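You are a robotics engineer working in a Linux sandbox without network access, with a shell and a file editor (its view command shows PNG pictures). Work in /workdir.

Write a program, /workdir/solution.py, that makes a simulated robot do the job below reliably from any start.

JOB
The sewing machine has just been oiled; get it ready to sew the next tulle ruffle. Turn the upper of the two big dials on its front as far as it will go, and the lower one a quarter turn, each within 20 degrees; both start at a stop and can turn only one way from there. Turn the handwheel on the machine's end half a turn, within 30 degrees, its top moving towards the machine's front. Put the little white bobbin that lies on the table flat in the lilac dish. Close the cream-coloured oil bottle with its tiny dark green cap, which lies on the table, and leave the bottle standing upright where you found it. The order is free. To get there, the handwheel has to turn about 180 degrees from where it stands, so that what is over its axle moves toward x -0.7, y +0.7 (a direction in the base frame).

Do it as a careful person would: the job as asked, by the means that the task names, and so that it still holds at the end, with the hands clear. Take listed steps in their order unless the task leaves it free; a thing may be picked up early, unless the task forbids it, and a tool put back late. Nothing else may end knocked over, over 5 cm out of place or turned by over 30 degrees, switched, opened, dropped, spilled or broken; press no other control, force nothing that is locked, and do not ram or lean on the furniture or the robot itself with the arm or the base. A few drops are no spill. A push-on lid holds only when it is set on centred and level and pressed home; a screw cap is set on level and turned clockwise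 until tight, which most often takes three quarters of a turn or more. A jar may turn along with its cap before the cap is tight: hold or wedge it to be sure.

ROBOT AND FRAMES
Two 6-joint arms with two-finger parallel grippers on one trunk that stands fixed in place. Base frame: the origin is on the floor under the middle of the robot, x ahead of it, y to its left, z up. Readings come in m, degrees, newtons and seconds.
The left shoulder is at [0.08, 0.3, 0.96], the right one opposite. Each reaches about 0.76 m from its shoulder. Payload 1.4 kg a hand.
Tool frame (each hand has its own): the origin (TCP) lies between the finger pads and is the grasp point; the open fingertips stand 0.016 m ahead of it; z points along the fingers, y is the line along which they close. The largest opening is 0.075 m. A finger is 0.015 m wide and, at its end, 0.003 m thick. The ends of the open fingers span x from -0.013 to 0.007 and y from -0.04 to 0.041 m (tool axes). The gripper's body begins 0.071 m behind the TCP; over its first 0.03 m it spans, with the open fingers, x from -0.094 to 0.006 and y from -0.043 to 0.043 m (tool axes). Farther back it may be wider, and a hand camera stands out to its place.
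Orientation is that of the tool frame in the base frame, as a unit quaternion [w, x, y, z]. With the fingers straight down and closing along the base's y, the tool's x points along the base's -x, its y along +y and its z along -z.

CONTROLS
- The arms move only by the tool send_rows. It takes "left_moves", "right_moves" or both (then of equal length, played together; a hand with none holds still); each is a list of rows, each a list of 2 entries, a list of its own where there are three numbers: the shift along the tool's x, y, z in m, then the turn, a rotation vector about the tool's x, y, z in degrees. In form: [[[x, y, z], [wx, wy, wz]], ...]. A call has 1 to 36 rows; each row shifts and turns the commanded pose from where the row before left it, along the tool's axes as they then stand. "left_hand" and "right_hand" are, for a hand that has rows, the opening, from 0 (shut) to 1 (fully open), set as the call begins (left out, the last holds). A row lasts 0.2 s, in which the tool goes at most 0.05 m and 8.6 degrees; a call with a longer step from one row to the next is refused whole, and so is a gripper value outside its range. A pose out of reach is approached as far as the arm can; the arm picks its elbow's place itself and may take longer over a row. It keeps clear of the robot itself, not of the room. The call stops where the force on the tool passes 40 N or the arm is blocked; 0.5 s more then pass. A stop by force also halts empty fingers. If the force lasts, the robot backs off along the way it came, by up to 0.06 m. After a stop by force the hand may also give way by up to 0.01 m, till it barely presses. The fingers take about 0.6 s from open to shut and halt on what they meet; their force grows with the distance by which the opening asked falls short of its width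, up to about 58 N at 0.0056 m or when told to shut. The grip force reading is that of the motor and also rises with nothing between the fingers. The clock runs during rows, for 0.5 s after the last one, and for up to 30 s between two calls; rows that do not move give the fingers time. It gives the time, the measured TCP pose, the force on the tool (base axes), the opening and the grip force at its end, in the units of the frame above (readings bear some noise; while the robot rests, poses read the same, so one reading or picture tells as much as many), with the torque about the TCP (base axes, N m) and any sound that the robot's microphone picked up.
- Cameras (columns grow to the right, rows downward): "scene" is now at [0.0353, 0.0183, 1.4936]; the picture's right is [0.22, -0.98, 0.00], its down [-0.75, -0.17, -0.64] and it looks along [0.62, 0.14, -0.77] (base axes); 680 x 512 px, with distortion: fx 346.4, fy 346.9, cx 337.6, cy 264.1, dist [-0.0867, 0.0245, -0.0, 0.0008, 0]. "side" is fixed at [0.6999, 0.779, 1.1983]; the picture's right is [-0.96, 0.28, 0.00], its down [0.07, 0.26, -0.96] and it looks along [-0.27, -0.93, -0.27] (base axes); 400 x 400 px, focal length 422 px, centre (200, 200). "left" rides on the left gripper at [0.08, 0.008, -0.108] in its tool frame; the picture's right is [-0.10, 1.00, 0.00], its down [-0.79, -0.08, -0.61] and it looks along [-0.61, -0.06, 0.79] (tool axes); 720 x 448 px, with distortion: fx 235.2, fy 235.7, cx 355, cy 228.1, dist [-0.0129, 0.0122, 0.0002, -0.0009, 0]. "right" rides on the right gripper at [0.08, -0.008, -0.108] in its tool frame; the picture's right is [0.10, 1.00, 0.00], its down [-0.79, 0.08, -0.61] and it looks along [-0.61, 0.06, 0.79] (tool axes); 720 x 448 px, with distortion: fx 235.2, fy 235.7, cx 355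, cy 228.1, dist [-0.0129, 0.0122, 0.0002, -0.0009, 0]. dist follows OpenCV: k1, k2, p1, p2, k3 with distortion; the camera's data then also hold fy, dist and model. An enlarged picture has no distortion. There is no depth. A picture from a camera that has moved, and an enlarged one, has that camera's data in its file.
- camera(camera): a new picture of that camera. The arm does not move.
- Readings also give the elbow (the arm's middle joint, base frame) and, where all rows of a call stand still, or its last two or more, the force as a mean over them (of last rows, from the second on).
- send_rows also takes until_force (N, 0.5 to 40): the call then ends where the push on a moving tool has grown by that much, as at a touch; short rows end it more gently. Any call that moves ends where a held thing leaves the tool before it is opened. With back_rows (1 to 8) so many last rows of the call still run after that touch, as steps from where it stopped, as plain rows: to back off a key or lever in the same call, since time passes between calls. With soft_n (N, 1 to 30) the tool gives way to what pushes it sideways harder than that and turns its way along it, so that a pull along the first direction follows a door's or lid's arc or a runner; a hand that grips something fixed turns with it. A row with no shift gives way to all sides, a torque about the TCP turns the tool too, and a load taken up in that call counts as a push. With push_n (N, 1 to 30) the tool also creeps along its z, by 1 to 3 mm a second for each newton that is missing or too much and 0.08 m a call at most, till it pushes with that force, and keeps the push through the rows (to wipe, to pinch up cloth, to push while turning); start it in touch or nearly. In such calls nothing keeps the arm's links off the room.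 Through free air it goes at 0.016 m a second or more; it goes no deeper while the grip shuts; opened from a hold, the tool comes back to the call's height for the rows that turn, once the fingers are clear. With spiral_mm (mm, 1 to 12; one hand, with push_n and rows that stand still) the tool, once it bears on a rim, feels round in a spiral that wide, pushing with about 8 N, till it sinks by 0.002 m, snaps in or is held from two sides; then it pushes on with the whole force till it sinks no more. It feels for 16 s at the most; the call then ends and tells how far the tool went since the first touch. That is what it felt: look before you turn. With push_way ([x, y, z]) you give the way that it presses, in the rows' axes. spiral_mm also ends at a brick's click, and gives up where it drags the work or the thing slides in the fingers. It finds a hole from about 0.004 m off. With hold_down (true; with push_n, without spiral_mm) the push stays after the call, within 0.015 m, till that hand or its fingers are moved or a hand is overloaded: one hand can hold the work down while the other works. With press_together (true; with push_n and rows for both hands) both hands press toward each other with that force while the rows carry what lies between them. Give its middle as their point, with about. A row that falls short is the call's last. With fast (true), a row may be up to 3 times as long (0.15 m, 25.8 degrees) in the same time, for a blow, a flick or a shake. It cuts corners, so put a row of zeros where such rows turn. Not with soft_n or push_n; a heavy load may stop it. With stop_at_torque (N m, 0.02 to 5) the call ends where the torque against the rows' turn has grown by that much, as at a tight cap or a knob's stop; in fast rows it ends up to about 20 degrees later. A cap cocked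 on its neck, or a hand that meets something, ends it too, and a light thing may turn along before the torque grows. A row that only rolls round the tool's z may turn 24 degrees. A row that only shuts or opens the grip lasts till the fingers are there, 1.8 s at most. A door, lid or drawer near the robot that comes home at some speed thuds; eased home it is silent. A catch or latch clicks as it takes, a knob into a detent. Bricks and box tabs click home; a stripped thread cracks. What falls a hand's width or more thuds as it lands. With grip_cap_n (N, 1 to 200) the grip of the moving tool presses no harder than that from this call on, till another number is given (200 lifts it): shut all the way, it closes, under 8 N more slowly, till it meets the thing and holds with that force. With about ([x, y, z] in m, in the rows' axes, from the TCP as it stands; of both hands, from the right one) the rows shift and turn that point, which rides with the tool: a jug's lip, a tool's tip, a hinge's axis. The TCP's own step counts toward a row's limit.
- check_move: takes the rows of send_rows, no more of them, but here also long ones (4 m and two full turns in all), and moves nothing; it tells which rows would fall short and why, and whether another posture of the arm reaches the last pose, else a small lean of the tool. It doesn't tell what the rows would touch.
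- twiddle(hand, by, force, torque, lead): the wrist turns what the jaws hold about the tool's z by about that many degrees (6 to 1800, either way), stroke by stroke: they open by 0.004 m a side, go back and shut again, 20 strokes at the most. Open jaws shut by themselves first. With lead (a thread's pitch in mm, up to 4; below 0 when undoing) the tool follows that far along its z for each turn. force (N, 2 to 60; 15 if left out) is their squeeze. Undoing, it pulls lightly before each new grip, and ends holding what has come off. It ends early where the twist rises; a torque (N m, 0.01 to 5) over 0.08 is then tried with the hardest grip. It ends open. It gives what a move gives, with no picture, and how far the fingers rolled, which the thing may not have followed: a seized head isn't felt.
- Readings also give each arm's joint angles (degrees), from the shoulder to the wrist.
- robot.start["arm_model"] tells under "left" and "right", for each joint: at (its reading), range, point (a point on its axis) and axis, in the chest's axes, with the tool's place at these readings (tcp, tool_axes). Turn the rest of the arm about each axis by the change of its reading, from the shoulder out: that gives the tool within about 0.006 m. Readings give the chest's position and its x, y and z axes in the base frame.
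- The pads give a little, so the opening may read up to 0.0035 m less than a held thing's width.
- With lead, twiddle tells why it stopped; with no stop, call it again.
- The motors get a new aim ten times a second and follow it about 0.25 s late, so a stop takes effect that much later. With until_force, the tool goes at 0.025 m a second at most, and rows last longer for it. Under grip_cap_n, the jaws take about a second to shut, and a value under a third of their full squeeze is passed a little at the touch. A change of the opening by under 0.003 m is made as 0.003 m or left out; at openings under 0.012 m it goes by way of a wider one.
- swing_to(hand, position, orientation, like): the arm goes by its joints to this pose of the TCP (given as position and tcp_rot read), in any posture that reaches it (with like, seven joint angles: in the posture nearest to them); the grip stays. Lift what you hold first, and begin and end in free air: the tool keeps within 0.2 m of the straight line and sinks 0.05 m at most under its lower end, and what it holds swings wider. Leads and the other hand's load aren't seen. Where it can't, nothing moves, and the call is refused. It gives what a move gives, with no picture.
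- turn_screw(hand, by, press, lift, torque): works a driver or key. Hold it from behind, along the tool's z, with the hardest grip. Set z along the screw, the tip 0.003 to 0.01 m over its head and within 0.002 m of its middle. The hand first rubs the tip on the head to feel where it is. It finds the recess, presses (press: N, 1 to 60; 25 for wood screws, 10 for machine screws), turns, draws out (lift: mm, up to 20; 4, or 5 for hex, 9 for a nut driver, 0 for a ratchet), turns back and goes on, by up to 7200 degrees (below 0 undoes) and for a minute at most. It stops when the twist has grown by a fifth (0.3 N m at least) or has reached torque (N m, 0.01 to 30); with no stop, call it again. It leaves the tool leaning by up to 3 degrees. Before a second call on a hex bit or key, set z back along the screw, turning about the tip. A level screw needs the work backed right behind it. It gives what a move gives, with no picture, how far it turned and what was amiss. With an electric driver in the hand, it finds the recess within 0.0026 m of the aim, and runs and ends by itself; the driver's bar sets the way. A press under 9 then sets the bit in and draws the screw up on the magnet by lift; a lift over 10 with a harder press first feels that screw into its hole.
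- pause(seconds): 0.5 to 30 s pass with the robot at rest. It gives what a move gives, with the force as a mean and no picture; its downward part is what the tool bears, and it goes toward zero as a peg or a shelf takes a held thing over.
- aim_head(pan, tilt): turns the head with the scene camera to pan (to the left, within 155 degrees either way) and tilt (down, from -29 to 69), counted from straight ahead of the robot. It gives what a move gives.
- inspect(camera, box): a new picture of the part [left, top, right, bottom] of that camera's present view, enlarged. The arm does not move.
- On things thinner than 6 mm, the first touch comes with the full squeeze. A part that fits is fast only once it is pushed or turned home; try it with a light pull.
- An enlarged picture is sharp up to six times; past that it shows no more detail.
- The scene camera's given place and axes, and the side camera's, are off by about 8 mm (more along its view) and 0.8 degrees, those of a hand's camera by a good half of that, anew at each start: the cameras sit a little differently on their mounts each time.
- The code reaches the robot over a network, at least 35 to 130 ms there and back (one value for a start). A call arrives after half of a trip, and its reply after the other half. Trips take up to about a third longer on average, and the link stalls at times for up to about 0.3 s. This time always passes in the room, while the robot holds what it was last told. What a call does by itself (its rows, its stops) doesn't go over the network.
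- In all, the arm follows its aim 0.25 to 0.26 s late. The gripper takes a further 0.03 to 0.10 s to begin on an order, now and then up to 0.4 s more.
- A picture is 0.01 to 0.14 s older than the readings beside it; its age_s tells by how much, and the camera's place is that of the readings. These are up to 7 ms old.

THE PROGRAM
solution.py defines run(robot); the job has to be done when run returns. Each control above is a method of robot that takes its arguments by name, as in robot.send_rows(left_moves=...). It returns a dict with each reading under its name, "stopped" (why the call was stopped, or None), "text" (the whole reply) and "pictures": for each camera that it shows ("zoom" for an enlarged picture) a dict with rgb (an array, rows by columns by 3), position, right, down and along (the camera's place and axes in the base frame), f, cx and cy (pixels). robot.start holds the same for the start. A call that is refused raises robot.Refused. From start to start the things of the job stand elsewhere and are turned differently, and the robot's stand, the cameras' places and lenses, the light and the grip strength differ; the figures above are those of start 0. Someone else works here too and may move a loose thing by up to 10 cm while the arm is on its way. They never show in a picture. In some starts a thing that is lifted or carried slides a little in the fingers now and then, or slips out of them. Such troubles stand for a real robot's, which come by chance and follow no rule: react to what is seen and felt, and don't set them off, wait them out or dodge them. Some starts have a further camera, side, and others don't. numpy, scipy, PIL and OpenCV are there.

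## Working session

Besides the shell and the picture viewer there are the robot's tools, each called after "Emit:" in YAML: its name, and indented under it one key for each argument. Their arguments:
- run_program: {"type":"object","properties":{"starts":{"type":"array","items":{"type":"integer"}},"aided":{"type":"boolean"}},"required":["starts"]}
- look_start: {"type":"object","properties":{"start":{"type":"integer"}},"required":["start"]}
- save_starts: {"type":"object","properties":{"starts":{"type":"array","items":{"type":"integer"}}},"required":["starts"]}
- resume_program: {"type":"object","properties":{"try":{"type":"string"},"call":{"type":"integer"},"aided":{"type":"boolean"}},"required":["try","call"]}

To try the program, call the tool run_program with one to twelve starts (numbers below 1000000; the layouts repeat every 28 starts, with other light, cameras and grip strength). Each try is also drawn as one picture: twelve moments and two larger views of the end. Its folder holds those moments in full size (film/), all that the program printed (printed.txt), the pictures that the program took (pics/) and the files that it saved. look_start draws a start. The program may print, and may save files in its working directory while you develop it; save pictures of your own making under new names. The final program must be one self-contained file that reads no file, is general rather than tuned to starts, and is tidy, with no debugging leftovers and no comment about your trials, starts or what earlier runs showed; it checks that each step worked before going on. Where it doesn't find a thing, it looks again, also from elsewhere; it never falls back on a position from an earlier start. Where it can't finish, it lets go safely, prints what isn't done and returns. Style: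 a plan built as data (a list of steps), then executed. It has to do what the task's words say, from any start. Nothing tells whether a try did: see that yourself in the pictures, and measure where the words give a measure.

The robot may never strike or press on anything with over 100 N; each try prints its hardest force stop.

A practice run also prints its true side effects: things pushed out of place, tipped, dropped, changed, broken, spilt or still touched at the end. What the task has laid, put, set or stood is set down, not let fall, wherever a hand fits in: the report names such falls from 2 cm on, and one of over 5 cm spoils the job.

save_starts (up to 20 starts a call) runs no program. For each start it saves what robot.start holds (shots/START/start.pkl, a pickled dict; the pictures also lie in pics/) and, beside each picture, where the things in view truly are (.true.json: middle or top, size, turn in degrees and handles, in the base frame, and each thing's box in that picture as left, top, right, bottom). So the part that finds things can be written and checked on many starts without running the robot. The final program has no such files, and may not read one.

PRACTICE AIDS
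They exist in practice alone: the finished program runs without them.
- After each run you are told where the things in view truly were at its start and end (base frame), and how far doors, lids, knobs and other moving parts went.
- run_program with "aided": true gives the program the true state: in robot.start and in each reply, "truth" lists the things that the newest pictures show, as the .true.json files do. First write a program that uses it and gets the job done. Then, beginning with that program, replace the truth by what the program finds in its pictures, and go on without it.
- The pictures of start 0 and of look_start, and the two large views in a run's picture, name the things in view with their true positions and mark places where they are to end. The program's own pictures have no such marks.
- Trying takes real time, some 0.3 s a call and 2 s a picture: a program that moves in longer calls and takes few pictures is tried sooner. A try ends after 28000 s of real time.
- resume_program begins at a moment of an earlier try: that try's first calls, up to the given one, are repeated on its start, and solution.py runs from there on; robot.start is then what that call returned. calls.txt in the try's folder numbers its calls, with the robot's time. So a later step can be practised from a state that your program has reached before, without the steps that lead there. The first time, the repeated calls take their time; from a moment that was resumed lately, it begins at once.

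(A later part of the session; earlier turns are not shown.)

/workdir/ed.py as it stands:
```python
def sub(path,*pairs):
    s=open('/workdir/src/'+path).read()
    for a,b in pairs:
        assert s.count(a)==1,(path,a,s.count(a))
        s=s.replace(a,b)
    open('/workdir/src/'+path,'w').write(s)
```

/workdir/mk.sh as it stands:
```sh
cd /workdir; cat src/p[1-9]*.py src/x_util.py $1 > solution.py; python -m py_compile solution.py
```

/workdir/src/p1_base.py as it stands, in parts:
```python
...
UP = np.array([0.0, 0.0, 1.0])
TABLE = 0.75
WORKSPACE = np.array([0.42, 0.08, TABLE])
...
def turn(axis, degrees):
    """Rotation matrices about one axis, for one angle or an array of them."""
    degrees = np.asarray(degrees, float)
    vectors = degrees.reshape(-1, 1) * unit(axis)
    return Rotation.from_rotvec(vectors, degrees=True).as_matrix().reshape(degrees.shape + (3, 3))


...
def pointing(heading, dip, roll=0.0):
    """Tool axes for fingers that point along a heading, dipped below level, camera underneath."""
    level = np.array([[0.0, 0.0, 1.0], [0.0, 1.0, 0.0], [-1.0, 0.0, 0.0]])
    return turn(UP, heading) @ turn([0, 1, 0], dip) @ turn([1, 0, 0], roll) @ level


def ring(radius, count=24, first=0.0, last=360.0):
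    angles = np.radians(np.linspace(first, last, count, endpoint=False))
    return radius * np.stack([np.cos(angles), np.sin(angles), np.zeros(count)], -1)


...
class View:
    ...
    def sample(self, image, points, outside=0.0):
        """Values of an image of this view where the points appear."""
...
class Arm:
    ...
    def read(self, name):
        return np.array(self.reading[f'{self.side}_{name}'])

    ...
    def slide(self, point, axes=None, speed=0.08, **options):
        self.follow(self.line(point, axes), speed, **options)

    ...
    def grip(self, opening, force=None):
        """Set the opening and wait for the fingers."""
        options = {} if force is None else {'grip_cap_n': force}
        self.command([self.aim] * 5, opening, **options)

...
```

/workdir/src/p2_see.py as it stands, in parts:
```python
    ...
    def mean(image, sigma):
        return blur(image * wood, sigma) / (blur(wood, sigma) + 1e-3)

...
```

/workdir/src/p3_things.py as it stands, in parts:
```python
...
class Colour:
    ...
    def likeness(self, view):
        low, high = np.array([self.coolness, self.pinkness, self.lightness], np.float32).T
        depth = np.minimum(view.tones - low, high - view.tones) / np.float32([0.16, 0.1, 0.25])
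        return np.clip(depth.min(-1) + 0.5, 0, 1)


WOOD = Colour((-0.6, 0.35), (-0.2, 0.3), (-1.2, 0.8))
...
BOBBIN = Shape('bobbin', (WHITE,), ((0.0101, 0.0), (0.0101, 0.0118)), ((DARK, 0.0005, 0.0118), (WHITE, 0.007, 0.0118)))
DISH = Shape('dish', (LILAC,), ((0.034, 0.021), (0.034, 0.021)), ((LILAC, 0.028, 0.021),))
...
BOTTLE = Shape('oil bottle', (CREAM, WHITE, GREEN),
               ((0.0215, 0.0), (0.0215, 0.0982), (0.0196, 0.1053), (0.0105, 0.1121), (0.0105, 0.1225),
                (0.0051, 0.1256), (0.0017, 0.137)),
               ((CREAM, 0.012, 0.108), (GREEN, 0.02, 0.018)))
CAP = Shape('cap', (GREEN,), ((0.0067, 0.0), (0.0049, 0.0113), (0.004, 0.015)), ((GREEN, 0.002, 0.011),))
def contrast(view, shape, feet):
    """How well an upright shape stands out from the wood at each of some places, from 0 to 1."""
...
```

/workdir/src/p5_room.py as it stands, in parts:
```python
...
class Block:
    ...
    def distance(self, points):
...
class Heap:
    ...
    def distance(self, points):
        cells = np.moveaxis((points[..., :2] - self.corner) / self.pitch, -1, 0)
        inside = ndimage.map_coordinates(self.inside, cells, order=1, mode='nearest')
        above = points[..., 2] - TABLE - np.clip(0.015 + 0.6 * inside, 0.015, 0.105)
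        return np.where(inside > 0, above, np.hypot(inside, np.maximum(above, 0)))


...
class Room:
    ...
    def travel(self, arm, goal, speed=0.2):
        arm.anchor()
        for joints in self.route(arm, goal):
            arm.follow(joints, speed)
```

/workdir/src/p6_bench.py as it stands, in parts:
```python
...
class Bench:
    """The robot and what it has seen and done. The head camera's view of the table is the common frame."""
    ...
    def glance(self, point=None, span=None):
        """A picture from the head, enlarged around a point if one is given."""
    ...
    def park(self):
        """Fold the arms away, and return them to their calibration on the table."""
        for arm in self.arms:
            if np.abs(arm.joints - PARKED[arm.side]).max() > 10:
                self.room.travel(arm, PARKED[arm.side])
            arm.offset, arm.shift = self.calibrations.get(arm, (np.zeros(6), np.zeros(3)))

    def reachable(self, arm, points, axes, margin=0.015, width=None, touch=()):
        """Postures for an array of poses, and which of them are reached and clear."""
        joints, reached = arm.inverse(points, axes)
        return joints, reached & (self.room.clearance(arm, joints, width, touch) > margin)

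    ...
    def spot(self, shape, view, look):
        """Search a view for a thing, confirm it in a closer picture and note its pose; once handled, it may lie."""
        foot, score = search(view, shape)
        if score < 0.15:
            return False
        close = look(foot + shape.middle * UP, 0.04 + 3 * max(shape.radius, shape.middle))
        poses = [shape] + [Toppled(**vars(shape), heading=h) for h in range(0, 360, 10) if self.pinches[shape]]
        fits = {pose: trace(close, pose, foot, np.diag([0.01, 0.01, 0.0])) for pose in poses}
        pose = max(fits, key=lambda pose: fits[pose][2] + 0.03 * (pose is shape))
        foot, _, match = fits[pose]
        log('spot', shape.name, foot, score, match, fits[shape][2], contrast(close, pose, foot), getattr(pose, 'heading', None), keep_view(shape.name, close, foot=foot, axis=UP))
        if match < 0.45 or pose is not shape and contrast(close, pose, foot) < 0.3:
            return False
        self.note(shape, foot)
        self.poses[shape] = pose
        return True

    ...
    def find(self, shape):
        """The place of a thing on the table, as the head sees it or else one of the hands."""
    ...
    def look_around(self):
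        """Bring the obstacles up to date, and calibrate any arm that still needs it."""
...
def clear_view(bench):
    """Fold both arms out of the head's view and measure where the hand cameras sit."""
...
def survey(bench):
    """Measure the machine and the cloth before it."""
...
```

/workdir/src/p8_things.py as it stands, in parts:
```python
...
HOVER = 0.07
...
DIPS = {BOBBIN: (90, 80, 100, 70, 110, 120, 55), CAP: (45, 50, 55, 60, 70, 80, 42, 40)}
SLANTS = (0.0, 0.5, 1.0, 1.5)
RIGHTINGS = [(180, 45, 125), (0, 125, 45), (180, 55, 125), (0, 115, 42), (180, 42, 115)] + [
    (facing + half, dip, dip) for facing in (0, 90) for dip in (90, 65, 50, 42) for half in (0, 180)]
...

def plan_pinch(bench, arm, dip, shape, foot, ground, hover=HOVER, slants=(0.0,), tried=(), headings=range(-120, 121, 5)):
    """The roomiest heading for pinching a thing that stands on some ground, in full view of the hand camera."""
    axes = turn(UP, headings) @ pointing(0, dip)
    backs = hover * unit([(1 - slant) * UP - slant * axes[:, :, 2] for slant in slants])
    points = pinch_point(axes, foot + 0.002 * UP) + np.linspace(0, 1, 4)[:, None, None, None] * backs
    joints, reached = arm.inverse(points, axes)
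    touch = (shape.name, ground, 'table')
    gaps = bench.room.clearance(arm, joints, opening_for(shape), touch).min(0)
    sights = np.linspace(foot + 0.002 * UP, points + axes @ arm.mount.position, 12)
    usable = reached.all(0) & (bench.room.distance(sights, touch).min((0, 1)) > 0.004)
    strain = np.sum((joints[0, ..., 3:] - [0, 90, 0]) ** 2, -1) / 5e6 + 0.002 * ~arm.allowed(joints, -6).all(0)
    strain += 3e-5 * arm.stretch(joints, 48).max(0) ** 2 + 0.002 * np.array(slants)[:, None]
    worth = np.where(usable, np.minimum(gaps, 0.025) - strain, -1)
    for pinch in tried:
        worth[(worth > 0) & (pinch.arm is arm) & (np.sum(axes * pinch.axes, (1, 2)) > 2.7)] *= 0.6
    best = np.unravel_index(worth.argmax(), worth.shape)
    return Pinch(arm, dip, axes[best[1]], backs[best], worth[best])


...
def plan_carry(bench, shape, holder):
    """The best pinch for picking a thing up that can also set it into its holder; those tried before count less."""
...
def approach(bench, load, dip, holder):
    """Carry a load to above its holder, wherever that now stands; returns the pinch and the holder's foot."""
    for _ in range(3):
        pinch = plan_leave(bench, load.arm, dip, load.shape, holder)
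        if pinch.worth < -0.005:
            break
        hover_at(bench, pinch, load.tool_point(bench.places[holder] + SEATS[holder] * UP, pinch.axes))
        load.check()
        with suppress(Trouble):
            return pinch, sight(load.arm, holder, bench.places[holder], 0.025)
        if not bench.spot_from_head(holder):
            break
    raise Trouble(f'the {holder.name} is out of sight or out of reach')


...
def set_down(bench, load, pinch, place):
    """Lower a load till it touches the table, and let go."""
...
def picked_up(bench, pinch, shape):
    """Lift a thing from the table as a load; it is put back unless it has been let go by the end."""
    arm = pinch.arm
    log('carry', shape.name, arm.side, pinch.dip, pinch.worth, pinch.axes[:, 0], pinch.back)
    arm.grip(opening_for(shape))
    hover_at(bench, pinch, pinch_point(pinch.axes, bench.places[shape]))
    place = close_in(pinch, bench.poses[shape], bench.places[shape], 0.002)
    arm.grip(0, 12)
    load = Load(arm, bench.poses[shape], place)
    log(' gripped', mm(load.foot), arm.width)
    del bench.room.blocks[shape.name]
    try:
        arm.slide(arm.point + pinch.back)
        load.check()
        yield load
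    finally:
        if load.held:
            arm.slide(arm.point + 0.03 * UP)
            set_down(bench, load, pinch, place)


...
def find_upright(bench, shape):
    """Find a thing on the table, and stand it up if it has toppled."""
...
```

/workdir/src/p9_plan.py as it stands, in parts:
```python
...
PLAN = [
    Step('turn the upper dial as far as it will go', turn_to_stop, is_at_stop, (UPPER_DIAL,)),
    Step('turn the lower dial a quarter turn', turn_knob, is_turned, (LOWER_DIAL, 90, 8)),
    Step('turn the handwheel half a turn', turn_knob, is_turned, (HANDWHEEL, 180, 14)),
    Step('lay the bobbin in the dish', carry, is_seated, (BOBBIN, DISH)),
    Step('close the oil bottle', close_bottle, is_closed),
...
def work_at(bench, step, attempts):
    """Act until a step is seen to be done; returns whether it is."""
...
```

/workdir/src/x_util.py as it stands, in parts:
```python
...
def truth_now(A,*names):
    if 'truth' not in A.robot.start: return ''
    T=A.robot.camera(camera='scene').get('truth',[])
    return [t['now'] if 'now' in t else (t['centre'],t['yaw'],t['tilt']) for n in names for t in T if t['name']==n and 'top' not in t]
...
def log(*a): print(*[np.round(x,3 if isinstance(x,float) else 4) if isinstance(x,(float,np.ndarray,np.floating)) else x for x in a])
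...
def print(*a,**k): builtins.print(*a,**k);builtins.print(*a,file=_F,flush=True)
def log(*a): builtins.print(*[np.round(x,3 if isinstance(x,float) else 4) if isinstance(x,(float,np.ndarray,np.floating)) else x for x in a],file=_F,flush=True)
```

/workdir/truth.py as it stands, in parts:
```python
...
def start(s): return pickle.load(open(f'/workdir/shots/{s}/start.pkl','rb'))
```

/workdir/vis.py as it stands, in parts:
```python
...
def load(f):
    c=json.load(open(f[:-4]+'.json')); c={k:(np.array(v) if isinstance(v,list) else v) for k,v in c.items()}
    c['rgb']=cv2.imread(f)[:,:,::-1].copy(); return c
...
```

```bash
cd /workdir && python - <<'E'
from ed import sub
sub('p8_things.py',
("""            arm.slide(arm.point + 0.03 * UP)
            set_down""","""            with suppress(Trouble):
                arm.slide(arm.point + 0.03 * UP)
            set_down"""),
("def plan_pinch(bench, arm, dip, shape, foot, ground, hover=HOVER, slants=(0.0,), tried=(), headings=range(-120, 121, 5)):",
 "def plan_pinch(bench, arm, dip, shape, foot, ground, hover=HOVER, slants=(0.0,), tried=(), headings=HEADINGS):"),
("SLANTS = (0.0, 0.5, 1.0, 1.5)\n","HEADINGS, SLANTS = range(-120, 121, 5), (0.0, 0.5, 1.0, 1.5)\n"))
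E
cat > exp3.py <<'E'

def drop(b, shape, rng, near):
    b.find(BOTTLE)
    find_upright(b, shape)
    view = b.glance(WORKSPACE, 0.7)
    pinch = plan_carry(b, shape, BOTTLE if shape is CAP else DISH)
    arm = pinch.arm
    with picked_up(b, pinch, shape) as load:
        n = 1500
        places = np.c_[near[:2] + rng.uniform(-0.07, 0.07, (n, 2)), np.full(n, TABLE)]
        axes = np.array([pointing(h, d, 0) @ turn(UP, r) for h, d, r in zip(rng.uniform(-100, 100, n), rng.uniform(30, 125, n), rng.uniform(-110, 110, n))])
        ok = view.sample(WOOD.likeness(view), places[:, None] + ring(0.025)).mean(1) > 0.85
        ok &= np.abs((axes @ load.axis)[:, 2]) < (0.5 if shape is CAP else 0.15)
        points = places + (0.035 if shape is CAP else 0.022) * UP - axes @ load.foot
        joints, usable = b.reachable(arm, points, axes, 0.012)
        ok &= usable
        log('DROP', ok.sum(), places[ok.argmax()])
        if ok.any():
            b.room.travel(arm, joints[ok.argmax()])
            arm.grip(0.03)
            log('DROPPED', truth_now(arm, 'oil bottle cap', 'wound bobbin'))
    b.park()

def run(robot):
    b = Bench(robot)
    clear_view(b); survey(b); b.look_around(); b.park()
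    rng = np.random.default_rng(int(abs(robot.start['left_position'][0]) * 1e4))
    b.find(BOBBIN); origin = b.find(CAP)
    for near in (b.places[BOTTLE] + [-0.02, 0.04, 0], (b.places[BOTTLE] + origin) / 2, origin - [0.04, 0, 0]):
        try:
            drop(b, CAP, rng, near)
        except Trouble as t:
            print('TROUBLE', t); b.park()
    print(work_at(b, PLAN[4], 3))
E
sh mk.sh exp3.py
cat > lr.sh <<'E'
for r in runs/$1; do echo == $r; grep "^DROP\|^TROUBLE\|^righting\|^spot cap\|^spot bob\|^ gripped\|^ left\|^ touch\|^seated\|^close\|^lay\|^True\|^False\|^SOUND" $r/log.txt | sed 's/, (\[[^]]*0.81[0-9]*\], [-0-9.]*, [0-9]*)//' | tr -s ' ' | cut -c1-130; done
E
```

```text
(no output)
```

Emit:
run_program:
  starts: [20,9,17]
  aided: true

```text
start 20: the program ran to its end; ended at 428 s after 266 calls; force stops 0; side effects: none; picture: runs/045_start20/film.png
truly, at the start (base frame, m): stitch length dial middle [0.772, 0.103, 0.971], turned to 0.0 degrees (shut 0.0, open 180.0); stitch pattern dial middle [0.77, 0.101, 0.873], turned to 0.0 degrees (shut 0.0, open 180.0); handwheel middle [0.769, -0.012, 0.964], turned to 0.0 degrees (shut 0.0, open 360.0); wound bobbin middle [0.378, 0.107, 0.756], turned -14.0 degrees; lilac dish top [0.465, 0.077, 0.754], turned 121.0 degrees; machine oil bottle middle [0.402, 0.001, 0.818], turned -67.0 degrees; starch spray bottle middle [0.627, -0.172, 0.865], turned 173.0 degrees; lilac dish middle [0.465, 0.077, 0.761], turned 121.0 degrees; starch spray trigger middle [0.63, -0.15, 0.94], turned to -0.0 degrees (shut 0.0, open 22.0); gathered tulle ruffle middle [0.681, 0.338, 0.78], its own corners [[0.586, 0.308, 0.751], [0.715, 0.427, 0.786], [0.722, 0.435, 0.812], [0.605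, 0.328, 0.816]], 44% lying open; starch spray bottle middle [0.709, -0.169, 0.865], turned 177.0 degrees; sewing machine plug middle [0.272, 0.06, 0.668], turned -45.0 degrees; starch spray trigger middle [0.71, -0.148, 0.94], turned to -0.0 degrees (shut 0.0, open 22.0); oil bottle cap middle [0.665, -0.085, 0.757], turned -135.0 degrees; flowered saucer middle [0.639, 0.029, 0.764], turned -135.0 degrees; power switch middle [0.746, 0.027, 0.861], turned to 14.0 degrees (shut -14.0, open 14.0)
truly, at the end (base frame, m): stitch length dial middle [0.772, 0.103, 0.971], turned to 0.0 degrees (shut 0.0, open 180.0); stitch pattern dial middle [0.77, 0.101, 0.873], turned to 0.0 degrees (shut 0.0, open 180.0); handwheel middle [0.769, -0.012, 0.964], turned to 0.0 degrees (shut 0.0, open 360.0); wound bobbin middle [0.378, 0.107, 0.756], turned -14.0 degrees; lilac dish top [0.465, 0.077, 0.754], turned 121.0 degrees; machine oil bottle middle [0.399, 0.003, 0.818], turned -66.0 degrees; starch spray trigger middle [0.63, -0.15, 0.94], turned to -0.0 degrees (shut 0.0, open 22.0); starch spray bottle middle [0.627, -0.172, 0.865], turned 173.0 degrees; starch spray trigger middle [0.71, -0.148, 0.94], turned to -0.0 degrees (shut 0.0, open 22.0); oil bottle cap middle [0.399, 0.003, 0.883], turned -14.0 degrees; starch spray bottle middle [0.709, -0.169, 0.865], turned 177.0 degrees
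truly, parts that move: stitch length dial turns from 0 (shut) to 180 (open) degrees: 0 at the start, 0 to 0 on the way, 0 at the end; stitch pattern dial turns from 0 (shut) to 180 (open) degrees: 0 at the start, 0 to 0 on the way, 0 at the end; handwheel turns from 0 (shut) to 360 (open) degrees: 0 at the start, 0 to 0 on the way, 0 at the end; starch spray trigger turns from 0 (shut) to 22 (open) degrees: -0 at the start, -0 to -0 on the way, -0 at the end; starch spray trigger turns from 0 (shut) to 22 (open) degrees: -0 at the start, -0 to -0 on the way, -0 at the end; power switch turns from -14 (shut) to 14 (open) degrees: 14 at the start, 14 to 14 on the way, 14 at the end; starch spray trigger turns from 0 (shut) to 22 (open) degrees: -0 at the start, -0 to -0 on the way, -0 at the end; bobbin winder slides from 0 (shut) to 8 (open) mm: 0 at the start, 0 to 0 on the way, 0 at the end
True

start 9: the program ran to its end; ended at 576 s after 342 calls; force stops 0; side effects: oil bottle/cap tipped; picture: runs/045_start9/film.png
truly, at the start (base frame, m): stitch length dial middle [0.666, 0.138, 0.971], turned to 0.0 degrees (shut 0.0, open 180.0); stitch pattern dial middle [0.664, 0.137, 0.873], turned to 0.0 degrees (shut 0.0, open 180.0); handwheel middle [0.663, 0.024, 0.964], turned to 0.0 degrees (shut 0.0, open 360.0); wound bobbin middle [0.226, 0.109, 0.756], turned -30.0 degrees; lilac dish top [0.37, 0.17, 0.754], turned -72.0 degrees; machine oil bottle middle [0.352, 0.057, 0.818], turned -163.0 degrees; lilac dish middle [0.37, 0.17, 0.761], turned -72.0 degrees; starch spray bottle middle [0.521, -0.136, 0.865], turned 173.0 degrees; gathered tulle ruffle middle [0.575, 0.373, 0.78], its own corners [[0.48, 0.344, 0.751], [0.609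, 0.463, 0.786], [0.616, 0.47, 0.812], [0.499, 0.363, 0.816]], 44% lying open; starch spray trigger middle [0.524, -0.115, 0.94], turned to -0.0 degrees (shut 0.0, open 22.0); starch spray bottle middle [0.603, -0.134, 0.865], turned 177.0 degrees; starch spray trigger middle [0.604, -0.112, 0.94], turned to -0.0 degrees (shut 0.0, open 22.0); flowered saucer middle [0.533, 0.064, 0.764], turned -135.0 degrees; oil bottle cap middle [0.559, -0.049, 0.757], turned -135.0 degrees; power switch middle [0.64, 0.063, 0.861], turned to 14.0 degrees (shut -14.0, open 14.0); bobbin winder middle [0.676, 0.085, 1.029], slid to 0.0 (shut 0.0, open 0.008)
truly, at the end (base frame, m): stitch length dial middle [0.666, 0.138, 0.971], turned to 0.0 degrees (shut 0.0, open 180.0); stitch pattern dial middle [0.664, 0.137, 0.873], turned to 0.0 degrees (shut 0.0, open 180.0); handwheel middle [0.663, 0.024, 0.964], turned to 0.0 degrees (shut 0.0, open 360.0); wound bobbin middle [0.226, 0.109, 0.756], turned -30.0 degrees; lilac dish top [0.37, 0.17, 0.754], turned -72.0 degrees; machine oil bottle middle [0.352, 0.057, 0.818], turned -163.0 degrees; starch spray trigger middle [0.524, -0.115, 0.94], turned to -0.0 degrees (shut 0.0, open 22.0); starch spray bottle middle [0.521, -0.136, 0.865], turned 173.0 degrees; starch spray trigger middle [0.604, -0.112, 0.94], turned to -0.0 degrees (shut 0.0, open 22.0); tulle roll middle [0.509, -0.707, 1.22], turned -135.0 degrees; starch spray bottle middle [0.603, -0.134, 0.865], turned 177.0 degrees
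truly, parts that move: stitch length dial turns from 0 (shut) to 180 (open) degrees: 0 at the start, 0 to 0 on the way, 0 at the end; stitch pattern dial turns from 0 (shut) to 180 (open) degrees: 0 at the start, 0 to 0 on the way, 0 at the end; handwheel turns from 0 (shut) to 360 (open) degrees: 0 at the start, 0 to 0 on the way, 0 at the end; starch spray trigger turns from 0 (shut) to 22 (open) degrees: -0 at the start, -0 to -0 on the way, -0 at the end; starch spray trigger turns from 0 (shut) to 22 (open) degrees: -0 at the start, -0 to -0 on the way, -0 at the end; power switch turns from -14 (shut) to 14 (open) degrees: 14 at the start, 14 to 14 on the way, 14 at the end; bobbin winder slides from 0 (shut) to 8 (open) mm: 0 at the start, 0 to 0 on the way, 0 at the end; starch spray trigger turns from 0 (shut) to 22 (open) degrees: -0 at the start, -0 to -0 on the way, -0 at the end
close the oil bottle: no hand has room to take the toppled cap
close the oil bottle: the cap is nowhere to be seen
close the oil bottle: the cap is nowhere to be seen
False

start 17: the program ran to its end; ended at 394 s after 244 calls; force stops 0; side effects: oil bottle/cap tipped; picture: runs/045_start17/film.png
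truly, at the start (base frame, m): stitch length dial middle [0.666, 0.138, 0.971], turned to 0.0 degrees (shut 0.0, open 180.0); stitch pattern dial middle [0.664, 0.137, 0.873], turned to 0.0 degrees (shut 0.0, open 180.0); handwheel middle [0.663, 0.024, 0.964], turned to 0.0 degrees (shut 0.0, open 360.0); wound bobbin middle [0.214, 0.108, 0.756], turned -176.0 degrees; lilac dish top [0.318, 0.112, 0.754], turned 154.0 degrees; machine oil bottle middle [0.346, -0.076, 0.818], turned 44.0 degrees; starch spray bottle middle [0.521, -0.136, 0.865], turned 173.0 degrees; gathered tulle ruffle middle [0.575, 0.373, 0.78], its own corners [[0.48, 0.344, 0.751], [0.609, 0.463, 0.786], [0.616, 0.47, 0.812], [0.499, 0.363, 0.816]], 44% lying open; starch spray trigger middle [0.524, -0.115, 0.94], turned to -0.0 degrees (shut 0.0, open 22.0); lilac dish middle [0.318, 0.112, 0.761], turned 154.0 degrees; starch spray bottle middle [0.603, -0.134, 0.865], turned 177.0 degrees; starch spray trigger middle [0.604, -0.112, 0.94], turned to -0.0 degrees (shut 0.0, open 22.0); flowered saucer middle [0.533, 0.064, 0.764], turned -135.0 degrees; oil bottle cap middle [0.559, -0.049, 0.757], turned -135.0 degrees; power switch middle [0.64, 0.063, 0.861], turned to 14.0 degrees (shut -14.0, open 14.0); bobbin winder middle [0.676, 0.085, 1.029], slid to 0.0 (shut 0.0, open 0.008)
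truly, at the end (base frame, m): stitch length dial middle [0.666, 0.138, 0.971], turned to 0.0 degrees (shut 0.0, open 180.0); stitch pattern dial middle [0.664, 0.137, 0.873], turned to 0.0 degrees (shut 0.0, open 180.0); handwheel middle [0.663, 0.024, 0.964], turned to 0.0 degrees (shut 0.0, open 360.0); wound bobbin middle [0.214, 0.108, 0.756], turned -176.0 degrees; lilac dish top [0.318, 0.112, 0.754], turned 154.0 degrees; machine oil bottle middle [0.346, -0.076, 0.818], turned 44.0 degrees; starch spray trigger middle [0.524, -0.115, 0.94], turned to -0.0 degrees (shut 0.0, open 22.0); starch spray bottle middle [0.521, -0.136, 0.865], turned 173.0 degrees; starch spray trigger middle [0.604, -0.112, 0.94], turned to -0.0 degrees (shut 0.0, open 22.0); tulle roll middle [0.509, -0.707, 1.22], turned -135.0 degrees; starch spray bottle middle [0.603, -0.134, 0.865], turned 177.0 degrees
truly, parts that move: stitch length dial turns from 0 (shut) to 180 (open) degrees: 0 at the start, 0 to 0 on the way, 0 at the end; stitch pattern dial turns from 0 (shut) to 180 (open) degrees: 0 at the start, 0 to 0 on the way, 0 at the end; handwheel turns from 0 (shut) to 360 (open) degrees: 0 at the start, 0 to 0 on the way, 0 at the end; starch spray trigger turns from 0 (shut) to 22 (open) degrees: -0 at the start, -0 to -0 on the way, -0 at the end; starch spray trigger turns from 0 (shut) to 22 (open) degrees: -0 at the start, -0 to -0 on the way, -0 at the end; power switch turns from -14 (shut) to 14 (open) degrees: 14 at the start, 14 to 14 on the way, 14 at the end; bobbin winder slides from 0 (shut) to 8 (open) mm: 0 at the start, 0 to 0 on the way, 0 at the end; starch spray trigger turns from 0 (shut) to 22 (open) degrees: -0 at the start, -0 to -0 on the way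, -0 at the end
close the oil bottle: no hand has room to take the toppled cap
close the oil bottle: no hand has room to take the toppled cap
close the oil bottle: no hand has room to take the toppled cap
False
```

```bash
cd /workdir && sh lr.sh '045*'
```

```text
== runs/045_start17
spot bobbin [0.2024 0.1107 0.75 ] 0.292 0.825 0.825 0.2312 None 03_bobbin
spot cap [ 0.5462 -0.0466 0.75 ] 0.695 0.718 0.718 0.8665 None 04_cap
spot cap [ 0.5462 -0.0466 0.75 ] 0.795 0.714 0.714 0.8708 None 06_cap
 gripped [ 9.1 0. 15.6] 0.012
DROP 21 [ 0.3426 -0.0069 0.75 ]
DROPPED [([0.401, 0.027, 0.755], -179.0, 98), ([0.214, 0.108, 0.756], -176.0, 0)]
spot cap [0.3893 0.0297 0.75 ] 0.462 0.578 0.17 0.8394 270 11_cap
righting 270 180 45 125 [0.34 0.2 0.75] 0.014 0.005
 gripped [ 0.3 -0. 15.7] 0.012
 touch [0.9 3.3 3.5] [-3.7 -5.6 4.6] [([0.355, 0.203, 0.763], 53.0, 23)]
 left [([0.356, 0.197, 0.757], 57.0, 0)]
spot cap [0.3435 0.2002 0.75 ] 0.803 0.751 0.751 0.8971 None 15_cap
 gripped [11.4 0. 15.5] 0.01
DROP 6 [0.4098 0.0029 0.75 ]
DROPPED [([0.444, 0.023, 0.755], 62.0, 98), ([0.214, 0.108, 0.756], -176.0, 0)]
spot cap [0.4313 0.0254 0.75 ] 0.608 0.568 0.227 0.8312 340 20_cap
righting 340 0 65 65 [0.26 0.36 0.75] 0.008 0.024
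 gripped [8.8 0. 9.5] 0.012
 touch [-1.4 -0.1 0.7] [-2.2 0.2 7.2] [([0.277, 0.361, 0.755], 149.0, 98)]
 left [([0.277, 0.361, 0.755], 149.0, 98)]
spot cap [0.2639 0.3642 0.75 ] 0.748 0.676 0.49 0.8463 60 24_cap
righting 60 0 125 45 [0.26 0.36 0.75] 0.007 0.018
 gripped [-4.3 -0. 12.7] 0.012
 touch [-1.8 0.3 10.9] [-2. -1. 7.9] [([0.273, 0.353, 0.759], -174.0, 14)]
 left [([0.272, 0.35, 0.757], -177.0, 0)]
spot cap [0.2593 0.3531 0.75 ] 0.669 0.76 0.76 0.8343 None 28_cap
 gripped [10.4 0. 15. ] 0.011
DROP 8 [ 0.5549 -0.1004 0.75 ]
DROPPED [([0.608, -0.11, 0.755], 11.0, 98), ([0.214, 0.108, 0.756], -176.0, 0)]
seated cap 0.23 33_cap
spot cap [ 0.5953 -0.1066 0.75 ] 0.563 0.531 0.217 0.8026 120 35_cap
close the oil bottle: no hand has room to take the toppled cap
seated cap 0.246 37_cap
spot cap [ 0.5953 -0.1066 0.75 ] 0.484 0.524 0.214 0.8005 120 39_cap
close the oil bottle: no hand has room to take the toppled cap
seated cap 0.267 41_cap
spot cap [ 0.5953 -0.1066 0.75 ] 0.492 0.531 0.235 0.804 120 43_cap
close the oil bottle: no hand has room to take the toppled cap
False
== runs/045_start20
spot bobbin [0.383 0.0983 0.75 ] 0.781 0.85 0.85 0.9736 None 03_bobbin
spot cap [ 0.6666 -0.091 0.75 ] 0.784 0.808 0.808 0.8687 None 04_cap
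spot cap [ 0.6666 -0.091 0.75 ] 0.75 0.815 0.815 0.871 None 06_cap
 gripped [ 9.8 0. 15.7] 0.011
DROP 9 [0.3837 0.0349 0.75 ]
DROPPED [([0.359, 0.035, 0.755], -178.0, 98), ([0.378, 0.107, 0.756], -14.0, 0)]
spot cap [ 0.659 -0.3066 0.75 ] 0.323 0.356 0.311 0.0673 60 11_cap
spot cap [0.3644 0.0265 0.75 ] 0.617 0.648 0.186 0.8462 100 12_cap
righting 100 180 45 125 [0.26 0.36 0.75] 0.009 0.007
 gripped [-0.2 0. 14.3] 0.012
 touch [-3.2 0.5 -1.4] [-2.1 -1.1 6. ] [([0.253, 0.366, 0.762], -94.0, 16)]
 left [([0.257, 0.362, 0.757], -94.0, 0)]
spot cap [0.2628 0.3486 0.75 ] 0.522 0.833 0.833 0.6443 None 16_cap
 gripped [11.5 0. 16.3] 0.01
DROP 6 [ 0.5046 -0.1177 0.75 ]
DROPPED [([0.484, -0.093, 0.755], -89.0, 98), ([0.378, 0.107, 0.756], -14.0, 0)]
spot cap [ 0.4884 -0.0994 0.75 ] 0.496 0.72 0.312 0.8616 160 21_cap
righting 160 180 45 125 [0.26 0.36 0.75] 0.02 0.007
 gripped [ 1.6 -0. 16.8] 0.012
 touch [-0. -0.3 -2.5] [-1.7 -0.7 5.4] [([0.256, 0.366, 0.761], 177.0, 24)]
 left [([0.26, 0.361, 0.757], 177.0, 0)]
spot cap [0.2664 0.3477 0.75 ] 0.536 0.819 0.819 0.6217 None 25_cap
 gripped [ 9. 0. 16.2] 0.011
DROP 8 [ 0.5872 -0.0973 0.75 ]
DROPPED [([0.592, -0.086, 0.757], 0.0, 0), ([0.378, 0.107, 0.756], -14.0, 0)]
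seated cap 0.347 30_cap
spot cap [ 0.595 -0.0927 0.75 ] 0.748 0.8 0.8 0.8657 None 32_cap
 gripped [ 9.1 0. 17.1] 0.01
seated cap 0.854 47_cap
True
== runs/045_start9
spot bobbin [0.2322 0.1147 0.75 ] 0.303 0.858 0.858 0.3057 None 03_bobbin
spot cap [ 0.5728 -0.0428 0.75 ] 0.798 0.816 0.816 0.8646 None 04_cap
spot cap [ 0.5728 -0.0428 0.75 ] 0.776 0.813 0.813 0.867 None 06_cap
 gripped [10. 0. 17.6] 0.011
DROP 13 [0.3454 0.1121 0.75 ]
DROPPED [([0.4, 0.132, 0.755], -36.0, 98), ([0.226, 0.109, 0.756], -30.0, 0)]
spot cap [0.4082 0.14 0.75 ] 0.69 0.635 0.3 0.8778 220 11_cap
righting 220 90 90 90 [0.3 0.4 0.75] 0.008 0.025
 gripped [-5.4 0. 20.5] 0.015
 touch [ 0.1 -0.4 -5.6] [-1.3 1.1 3.9] [([0.294, 0.383, 0.758], 22.0, 87)]
 left [([0.294, 0.384, 0.755], 40.0, 98)]
spot cap [0.2979 0.393 0.75 ] 0.499 0.763 0.229 0.7744 290 15_cap
righting 290 180 45 125 [0.3 0.4 0.75] 0.017 0.007
 gripped [-0.6 0. 15.6] 0.012
 touch [-0.7 -0.9 5.7] [-2.1 -1.6 5.2] [([0.303, 0.386, 0.761], -77.0, 20)]
 left [([0.302, 0.392, 0.757], -79.0, 0)]
spot cap [0.3064 0.4015 0.75 ] 0.766 0.834 0.834 0.8845 None 19_cap
 gripped [10.8 0. 14.8] 0.011
DROP 13 [ 0.4144 -0.0582 0.75 ]
DROPPED [([0.426, -0.032, 0.755], -11.0, 98), ([0.226, 0.109, 0.756], -30.0, 0)]
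spot cap [ 0.4371 -0.0256 0.75 ] 0.575 0.815 0.297 0.8259 240 24_cap
righting 240 180 45 125 [ 0.42 -0.08 0.75] 0.019 0.005
 gripped [-1.3 -0. 18.5] 0.012
 touch [-0.8 1. -0.8] [-2.1 -2.4 6.3] [([0.417, -0.083, 0.759], 112.0, 19)]
 left [([0.419, -0.086, 0.757], 112.0, 0)]
spot cap [ 0.4299 -0.0812 0.75 ] 0.86 0.869 0.869 0.9877 None 28_cap
 gripped [ 8.1 0. 16.1] 0.012
DROP 6 [ 0.5428 -0.0403 0.75 ]
DROPPED [([0.546, 0.006, 0.755], -94.0, 99), ([0.226, 0.109, 0.756], -30.0, 0)]
seated cap 0.308 33_cap
spot cap [ 0.5905 -0.2393 0.75 ] 0.329 0.347 0.247 0.2282 220 35_cap
spot cap [ 0.5905 -0.2393 0.75 ] 0.364 0.331 0.252 0.2288 220 36_cap
spot cap [ 0.5905 -0.2393 0.75 ] 0.32 0.334 0.244 0.2279 220 37_cap
spot cap [ 0.7469 -0.0853 0.75 ] 0.296 0.265 0.143 0.2329 50 38_cap
spot cap [0.3481 0.0726 0.75 ] 0.241 0.425 0.217 0.3753 60 39_cap
spot cap [0.3482 0.0726 0.75 ] 0.236 0.446 0.177 0.3798 60 40_cap
spot cap [0.3438 0.0629 0.75 ] 0.313 0.4 0.122 0.4445 270 41_cap
spot cap [0.3762 0.0691 0.75 ] 0.413 0.351 0.238 0.2344 350 42_cap
spot cap [ 0.6982 -0.1293 0.75 ] 0.231 0.463 0.378 0.3446 220 43_cap
close the oil bottle: no hand has room to take the toppled cap
seated cap 0.303 45_cap
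spot cap [ 0.5906 -0.2393 0.75 ] 0.318 0.345 0.239 0.2268 220 47_cap
spot cap [ 0.5905 -0.2393 0.75 ] 0.375 0.332 0.213 0.2282 220 48_cap
spot cap [ 0.5906 -0.2393 0.75 ] 0.316 0.332 0.26 0.2268 220 49_cap
spot cap [ 0.7446 -0.0877 0.75 ] 0.3 0.256 0.149 0.2263 220 50_cap
spot cap [0.3481 0.0726 0.75 ] 0.239 0.424 0.22 0.3767 60 51_cap
spot cap [0.3482 0.0726 0.75 ] 0.237 0.445 0.159 0.3794 60 52_cap
spot cap [0.344 0.0652 0.75 ] 0.296 0.393 0.139 0.3963 260 53_cap
spot cap [0.3754 0.0694 0.75 ] 0.433 0.378 0.162 0.214 350 54_cap
spot cap [ 0.7094 -0.1188 0.75 ] 0.182 0.394 0.306 0.2987 230 55_cap
spot cap [ 0.819 -0.02 0.75 ] 0.327 0.341 0.341 0.3326 None 56_cap
spot cap [ 0.7095 -0.109 0.75 ] 0.359 0.292 0.223 0.4015 50 57_cap
spot cap [ 0.4879 -0.2544 0.75 ] 0.4 0.358 0.248 0.2353 330 58_cap
close the oil bottle: the cap is nowhere to be seen
seated cap 0.308 60_cap
spot cap [ 0.5906 -0.2393 0.75 ] 0.322 0.336 0.246 0.2275 220 62_cap
spot cap [ 0.5905 -0.2393 0.75 ] 0.378 0.333 0.199 0.2274 220 63_cap
spot cap [ 0.5905 -0.2393 0.75 ] 0.325 0.337 0.248 0.2277 220 64_cap
spot cap [ 0.7473 -0.085 0.75 ] 0.299 0.252 0.133 0.2317 50 65_cap
spot cap [0.3481 0.0726 0.75 ] 0.237 0.427 0.232 0.3748 60 66_cap
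spot cap [0.3482 0.0726 0.75 ] 0.236 0.434 0.16 0.3797 60 67_cap
spot cap [0.3448 0.0673 0.75 ] 0.298 0.401 0.135 0.3427 250 68_cap
spot cap [0.3764 0.0691 0.75 ] 0.411 0.36 0.142 0.2307 350 69_cap
spot cap [ 0.7093 -0.1186 0.75 ] 0.22 0.395 0.278 0.3082 230 70_cap
spot cap [ 0.8177 -0.0208 0.75 ] 0.3 0.313 0.313 0.368 None 71_cap
spot cap [ 0.7095 -0.1099 0.75 ] 0.349 0.327 0.219 0.3843 50 72_cap
spot cap [ 0.4897 -0.2563 0.75 ] 0.391 0.322 0.215 0.2335 330 73_cap
close the oil bottle: the cap is nowhere to be seen
False
```

```bash
cd /workdir && python - <<'E'
from ed import sub
sub('p6_bench.py',("contrast(close, pose, foot) < 0.3:","contrast(close, pose, foot) < 0.55:"))
s=open('exp3.py').read()
s=s[:s.index('def run(')]+'''def run(robot):
    b = Bench(robot)
    clear_view(b); survey(b); b.look_around(); b.park()
    rng = np.random.default_rng(int(abs(robot.start['left_position'][0]) * 1e4))
    origin = b.find(BOBBIN)
    for near in (np.array([0.33, 0.25, 0]), np.array([0.38, 0.2, 0])):
        try:
            drop(b, BOBBIN, rng, near)
        except Trouble as t:
            print('TROUBLE', t); b.park()
    print(work_at(b, PLAN[3], 2))
'''
s=s.replace("arm.grip(0.03)","arm.grip(0.04)").replace("else 0.022)","else 0.018)").replace("n = 1500","n = 6000").replace("axes, 0.012)","axes, 0.006)")
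open('exp4.py','w').write(s)
E
sh mk.sh exp4.py
```

```text
(no output)
```

Emit:
run_program:
  starts: [2,24]
  aided: true

```text
start 2: the program ran to its end; ended at 204 s after 141 calls; force stops 0; side effects: none; picture: runs/046_start2/film.png
truly, at the start (base frame, m): stitch length dial middle [0.772, 0.103, 0.971], turned to 0.0 degrees (shut 0.0, open 180.0); stitch pattern dial middle [0.77, 0.101, 0.873], turned to 0.0 degrees (shut 0.0, open 180.0); handwheel middle [0.769, -0.012, 0.964], turned to 0.0 degrees (shut 0.0, open 360.0); wound bobbin middle [0.337, 0.033, 0.756], turned -56.0 degrees; lilac dish top [0.459, 0.156, 0.754], turned 53.0 degrees; machine oil bottle middle [0.4, -0.037, 0.818], turned -63.0 degrees; lilac dish middle [0.459, 0.156, 0.761], turned 53.0 degrees; starch spray bottle middle [0.627, -0.172, 0.865], turned 173.0 degrees; starch spray trigger middle [0.63, -0.15, 0.94], turned to -0.0 degrees (shut 0.0, open 22.0); gathered tulle ruffle middle [0.681, 0.338, 0.78], its own corners [[0.586, 0.308, 0.751], [0.715, 0.427, 0.786], [0.722, 0.435, 0.812], [0.605, 0.328, 0.816]], 44% lying open; starch spray bottle middle [0.709, -0.169, 0.865], turned 177.0 degrees; starch spray trigger middle [0.71, -0.148, 0.94], turned to -0.0 degrees (shut 0.0, open 22.0); sewing machine plug middle [0.272, 0.06, 0.668], turned -45.0 degrees; oil bottle cap middle [0.665, -0.085, 0.757], turned -135.0 degrees; flowered saucer middle [0.639, 0.029, 0.764], turned -135.0 degrees; power switch middle [0.746, 0.027, 0.861], turned to 14.0 degrees (shut -14.0, open 14.0)
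truly, at the end (base frame, m): stitch length dial middle [0.772, 0.103, 0.971], turned to 0.0 degrees (shut 0.0, open 180.0); stitch pattern dial middle [0.77, 0.101, 0.873], turned to 0.0 degrees (shut 0.0, open 180.0); handwheel middle [0.769, -0.012, 0.964], turned to 0.0 degrees (shut 0.0, open 360.0); wound bobbin middle [0.457, 0.158, 0.76], turned 47.0 degrees; lilac dish top [0.459, 0.156, 0.754], turned 53.0 degrees; machine oil bottle middle [0.4, -0.037, 0.818], turned -63.0 degrees; starch spray trigger middle [0.63, -0.15, 0.94], turned to -0.0 degrees (shut 0.0, open 22.0); starch spray bottle middle [0.627, -0.172, 0.865], turned 173.0 degrees; starch spray trigger middle [0.71, -0.148, 0.94], turned to -0.0 degrees (shut 0.0, open 22.0); starch spray bottle middle [0.709, -0.169, 0.865], turned 177.0 degrees
truly, parts that move: stitch length dial turns from 0 (shut) to 180 (open) degrees: 0 at the start, 0 to 0 on the way, 0 at the end; stitch pattern dial turns from 0 (shut) to 180 (open) degrees: 0 at the start, 0 to 0 on the way, 0 at the end; handwheel turns from 0 (shut) to 360 (open) degrees: 0 at the start, 0 to 0 on the way, 0 at the end; starch spray trigger turns from 0 (shut) to 22 (open) degrees: -0 at the start, -0 to -0 on the way, -0 at the end; starch spray trigger turns from 0 (shut) to 22 (open) degrees: -0 at the start, -0 to -0 on the way, -0 at the end; power switch turns from -14 (shut) to 14 (open) degrees: 14 at the start, 14 to 14 on the way, 14 at the end; starch spray trigger turns from 0 (shut) to 22 (open) degrees: -0 at the start, -0 to -0 on the way, -0 at the end; bobbin winder slides from 0 (shut) to 8 (open) mm: 0 at the start, 0 to 0 on the way, 0 at the end
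True

start 24: the program ran to its end; ended at 196 s after 132 calls; force stops 0; side effects: none; picture: runs/046_start24/film.png
truly, at the start (base frame, m): stitch length dial middle [0.772, 0.103, 0.971], turned to 0.0 degrees (shut 0.0, open 180.0); stitch pattern dial middle [0.77, 0.101, 0.873], turned to 0.0 degrees (shut 0.0, open 180.0); handwheel middle [0.769, -0.012, 0.964], turned to 0.0 degrees (shut 0.0, open 360.0); wound bobbin middle [0.327, 0.046, 0.756], turned -137.0 degrees; lilac dish top [0.412, 0.149, 0.754], turned -35.0 degrees; machine oil bottle middle [0.43, -0.007, 0.818], turned -85.0 degrees; lilac dish middle [0.412, 0.149, 0.761], turned -35.0 degrees; starch spray bottle middle [0.627, -0.172, 0.865], turned 173.0 degrees; starch spray trigger middle [0.63, -0.15, 0.94], turned to -0.0 degrees (shut 0.0, open 22.0); gathered tulle ruffle middle [0.681, 0.338, 0.78], its own corners [[0.586, 0.308, 0.751], [0.715, 0.427, 0.786], [0.722, 0.435, 0.812], [0.605, 0.328, 0.816]], 44% lying open; starch spray bottle middle [0.709, -0.169, 0.865], turned 177.0 degrees; starch spray trigger middle [0.71, -0.148, 0.94], turned to -0.0 degrees (shut 0.0, open 22.0); sewing machine plug middle [0.272, 0.06, 0.668], turned -45.0 degrees; oil bottle cap middle [0.665, -0.085, 0.757], turned -135.0 degrees; flowered saucer middle [0.639, 0.029, 0.764], turned -135.0 degrees; power switch middle [0.746, 0.027, 0.861], turned to 14.0 degrees (shut -14.0, open 14.0)
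truly, at the end (base frame, m): stitch length dial middle [0.772, 0.103, 0.971], turned to 0.0 degrees (shut 0.0, open 180.0); stitch pattern dial middle [0.77, 0.101, 0.873], turned to 0.0 degrees (shut 0.0, open 180.0); handwheel middle [0.769, -0.012, 0.964], turned to 0.0 degrees (shut 0.0, open 360.0); wound bobbin middle [0.411, 0.15, 0.76], turned 155.0 degrees; lilac dish top [0.412, 0.149, 0.754], turned -35.0 degrees; machine oil bottle middle [0.43, -0.007, 0.818], turned -85.0 degrees; starch spray trigger middle [0.63, -0.15, 0.94], turned to -0.0 degrees (shut 0.0, open 22.0); starch spray bottle middle [0.627, -0.172, 0.865], turned 173.0 degrees; starch spray trigger middle [0.71, -0.148, 0.94], turned to -0.0 degrees (shut 0.0, open 22.0); starch spray bottle middle [0.709, -0.169, 0.865], turned 177.0 degrees
truly, parts that move: stitch length dial turns from 0 (shut) to 180 (open) degrees: 0 at the start, 0 to 0 on the way, 0 at the end; stitch pattern dial turns from 0 (shut) to 180 (open) degrees: 0 at the start, 0 to 0 on the way, 0 at the end; handwheel turns from 0 (shut) to 360 (open) degrees: 0 at the start, 0 to 0 on the way, 0 at the end; starch spray trigger turns from 0 (shut) to 22 (open) degrees: -0 at the start, -0 to -0 on the way, -0 at the end; starch spray trigger turns from 0 (shut) to 22 (open) degrees: -0 at the start, -0 to -0 on the way, -0 at the end; power switch turns from -14 (shut) to 14 (open) degrees: 14 at the start, 14 to 14 on the way, 14 at the end
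True
```

```bash
cd /workdir && sh lr.sh '046*' | head -70
```

```text
== runs/046_start2
spot bobbin [0.3327 0.0231 0.75 ] 0.765 0.869 0.869 0.9593 None 03_bobbin
spot bobbin [0.3326 0.0231 0.75 ] 0.901 0.88 0.88 0.9593 None 05_bobbin
 gripped [-2.3 -0. 16.9] 0.02
DROP 0 [0.3022 0.3162 0.75 ]
 touch [-0.2 0.2 -0.5] [-0.3 -0.9 5.4] [([0.665, -0.085, 0.757], -135.0, 0)]
 left [([0.665, -0.085, 0.757], -135.0, 0)]
spot bobbin [0.3328 0.023 0.75 ] 0.895 0.868 0.868 0.9518 None 10_bobbin
 gripped [-2.9 -0. 18.8] 0.019
DROP 0 [0.3206 0.268 0.75 ]
 touch [-0. -0.4 -0.5] [-0.5 -1.1 6.1] [([0.665, -0.085, 0.757], -135.0, 0)]
 left [([0.665, -0.085, 0.757], -135.0, 0)]
seated bobbin 0.213 15_bobbin
spot bobbin [0.3326 0.0222 0.75 ] 0.912 0.871 0.871 0.9491 None 17_bobbin
 gripped [-1. 0. 17.7] 0.018
seated bobbin 0.747 27_bobbin
True
== runs/046_start24
spot bobbin [0.3357 0.0514 0.75 ] 0.706 0.842 0.842 0.9391 None 03_bobbin
spot bobbin [0.3357 0.0514 0.75 ] 0.826 0.815 0.815 0.9406 None 05_bobbin
 gripped [-0.2 -0. 17.7] 0.019
DROP 0 [0.2693 0.2219 0.75 ]
 touch [ 0.2 -0.7 -0.7] [ 0. -0.4 5.4] [([0.665, -0.085, 0.757], -135.0, 0)]
 left [([0.665, -0.085, 0.757], -135.0, 0)]
spot bobbin [0.3347 0.05 0.75 ] 0.839 0.821 0.821 0.9386 None 10_bobbin
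 gripped [-1.8 0. 18. ] 0.019
DROP 0 [0.3564 0.1517 0.75 ]
 touch [ 0.1 -0.1 -0.7] [-1. 0.1 5.9] [([0.665, -0.085, 0.757], -135.0, 0)]
 left [([0.665, -0.085, 0.757], -135.0, 0)]
seated bobbin 0.194 15_bobbin
spot bobbin [0.3341 0.0495 0.75 ] 0.831 0.834 0.834 0.9415 None 17_bobbin
 gripped [-2.9 -0. 18.1] 0.02
seated bobbin 0.695 27_bobbin
True
```

```bash
cd /workdir && cat > exp4.py <<'E'

def on_edge(b, rng):
    find_upright(b, BOBBIN)
    arm = b.arms[0]
    take = plan_pinch(b, arm, 44, BOBBIN, b.places[BOBBIN], 'table')
    b.pinches[BOBBIN].append(take)
    for _ in range(100):
        place = np.array([rng.uniform(0.26, 0.4), rng.uniform(0.15, 0.35), TABLE])
        leave = plan_pinch(b, arm, 130, BOBBIN, place, 'table', headings=[rng.uniform(-120, 120)])
        if leave.worth > 0 and b.room.distance(place, ('table', 'bobbin')) > 0.05: break
    log('DROP', take.worth, leave.worth, place)
    with picked_up(b, take, BOBBIN) as load:
        set_down(b, load, leave, place)
    b.park()
    log('DROPPED', truth_now(arm, 'wound bobbin'))

def run(robot):
    b = Bench(robot)
    clear_view(b); survey(b); b.look_around(); b.park()
    rng = np.random.default_rng(int(abs(robot.start['left_position'][0]) * 1e4))
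    for _ in range(2):
        try:
            on_edge(b, rng)
        except Trouble as t:
            print('TROUBLE', t); b.park(); return
    print(work_at(b, PLAN[3], 1))
E
sh mk.sh exp4.py
```

```text
(no output)
```

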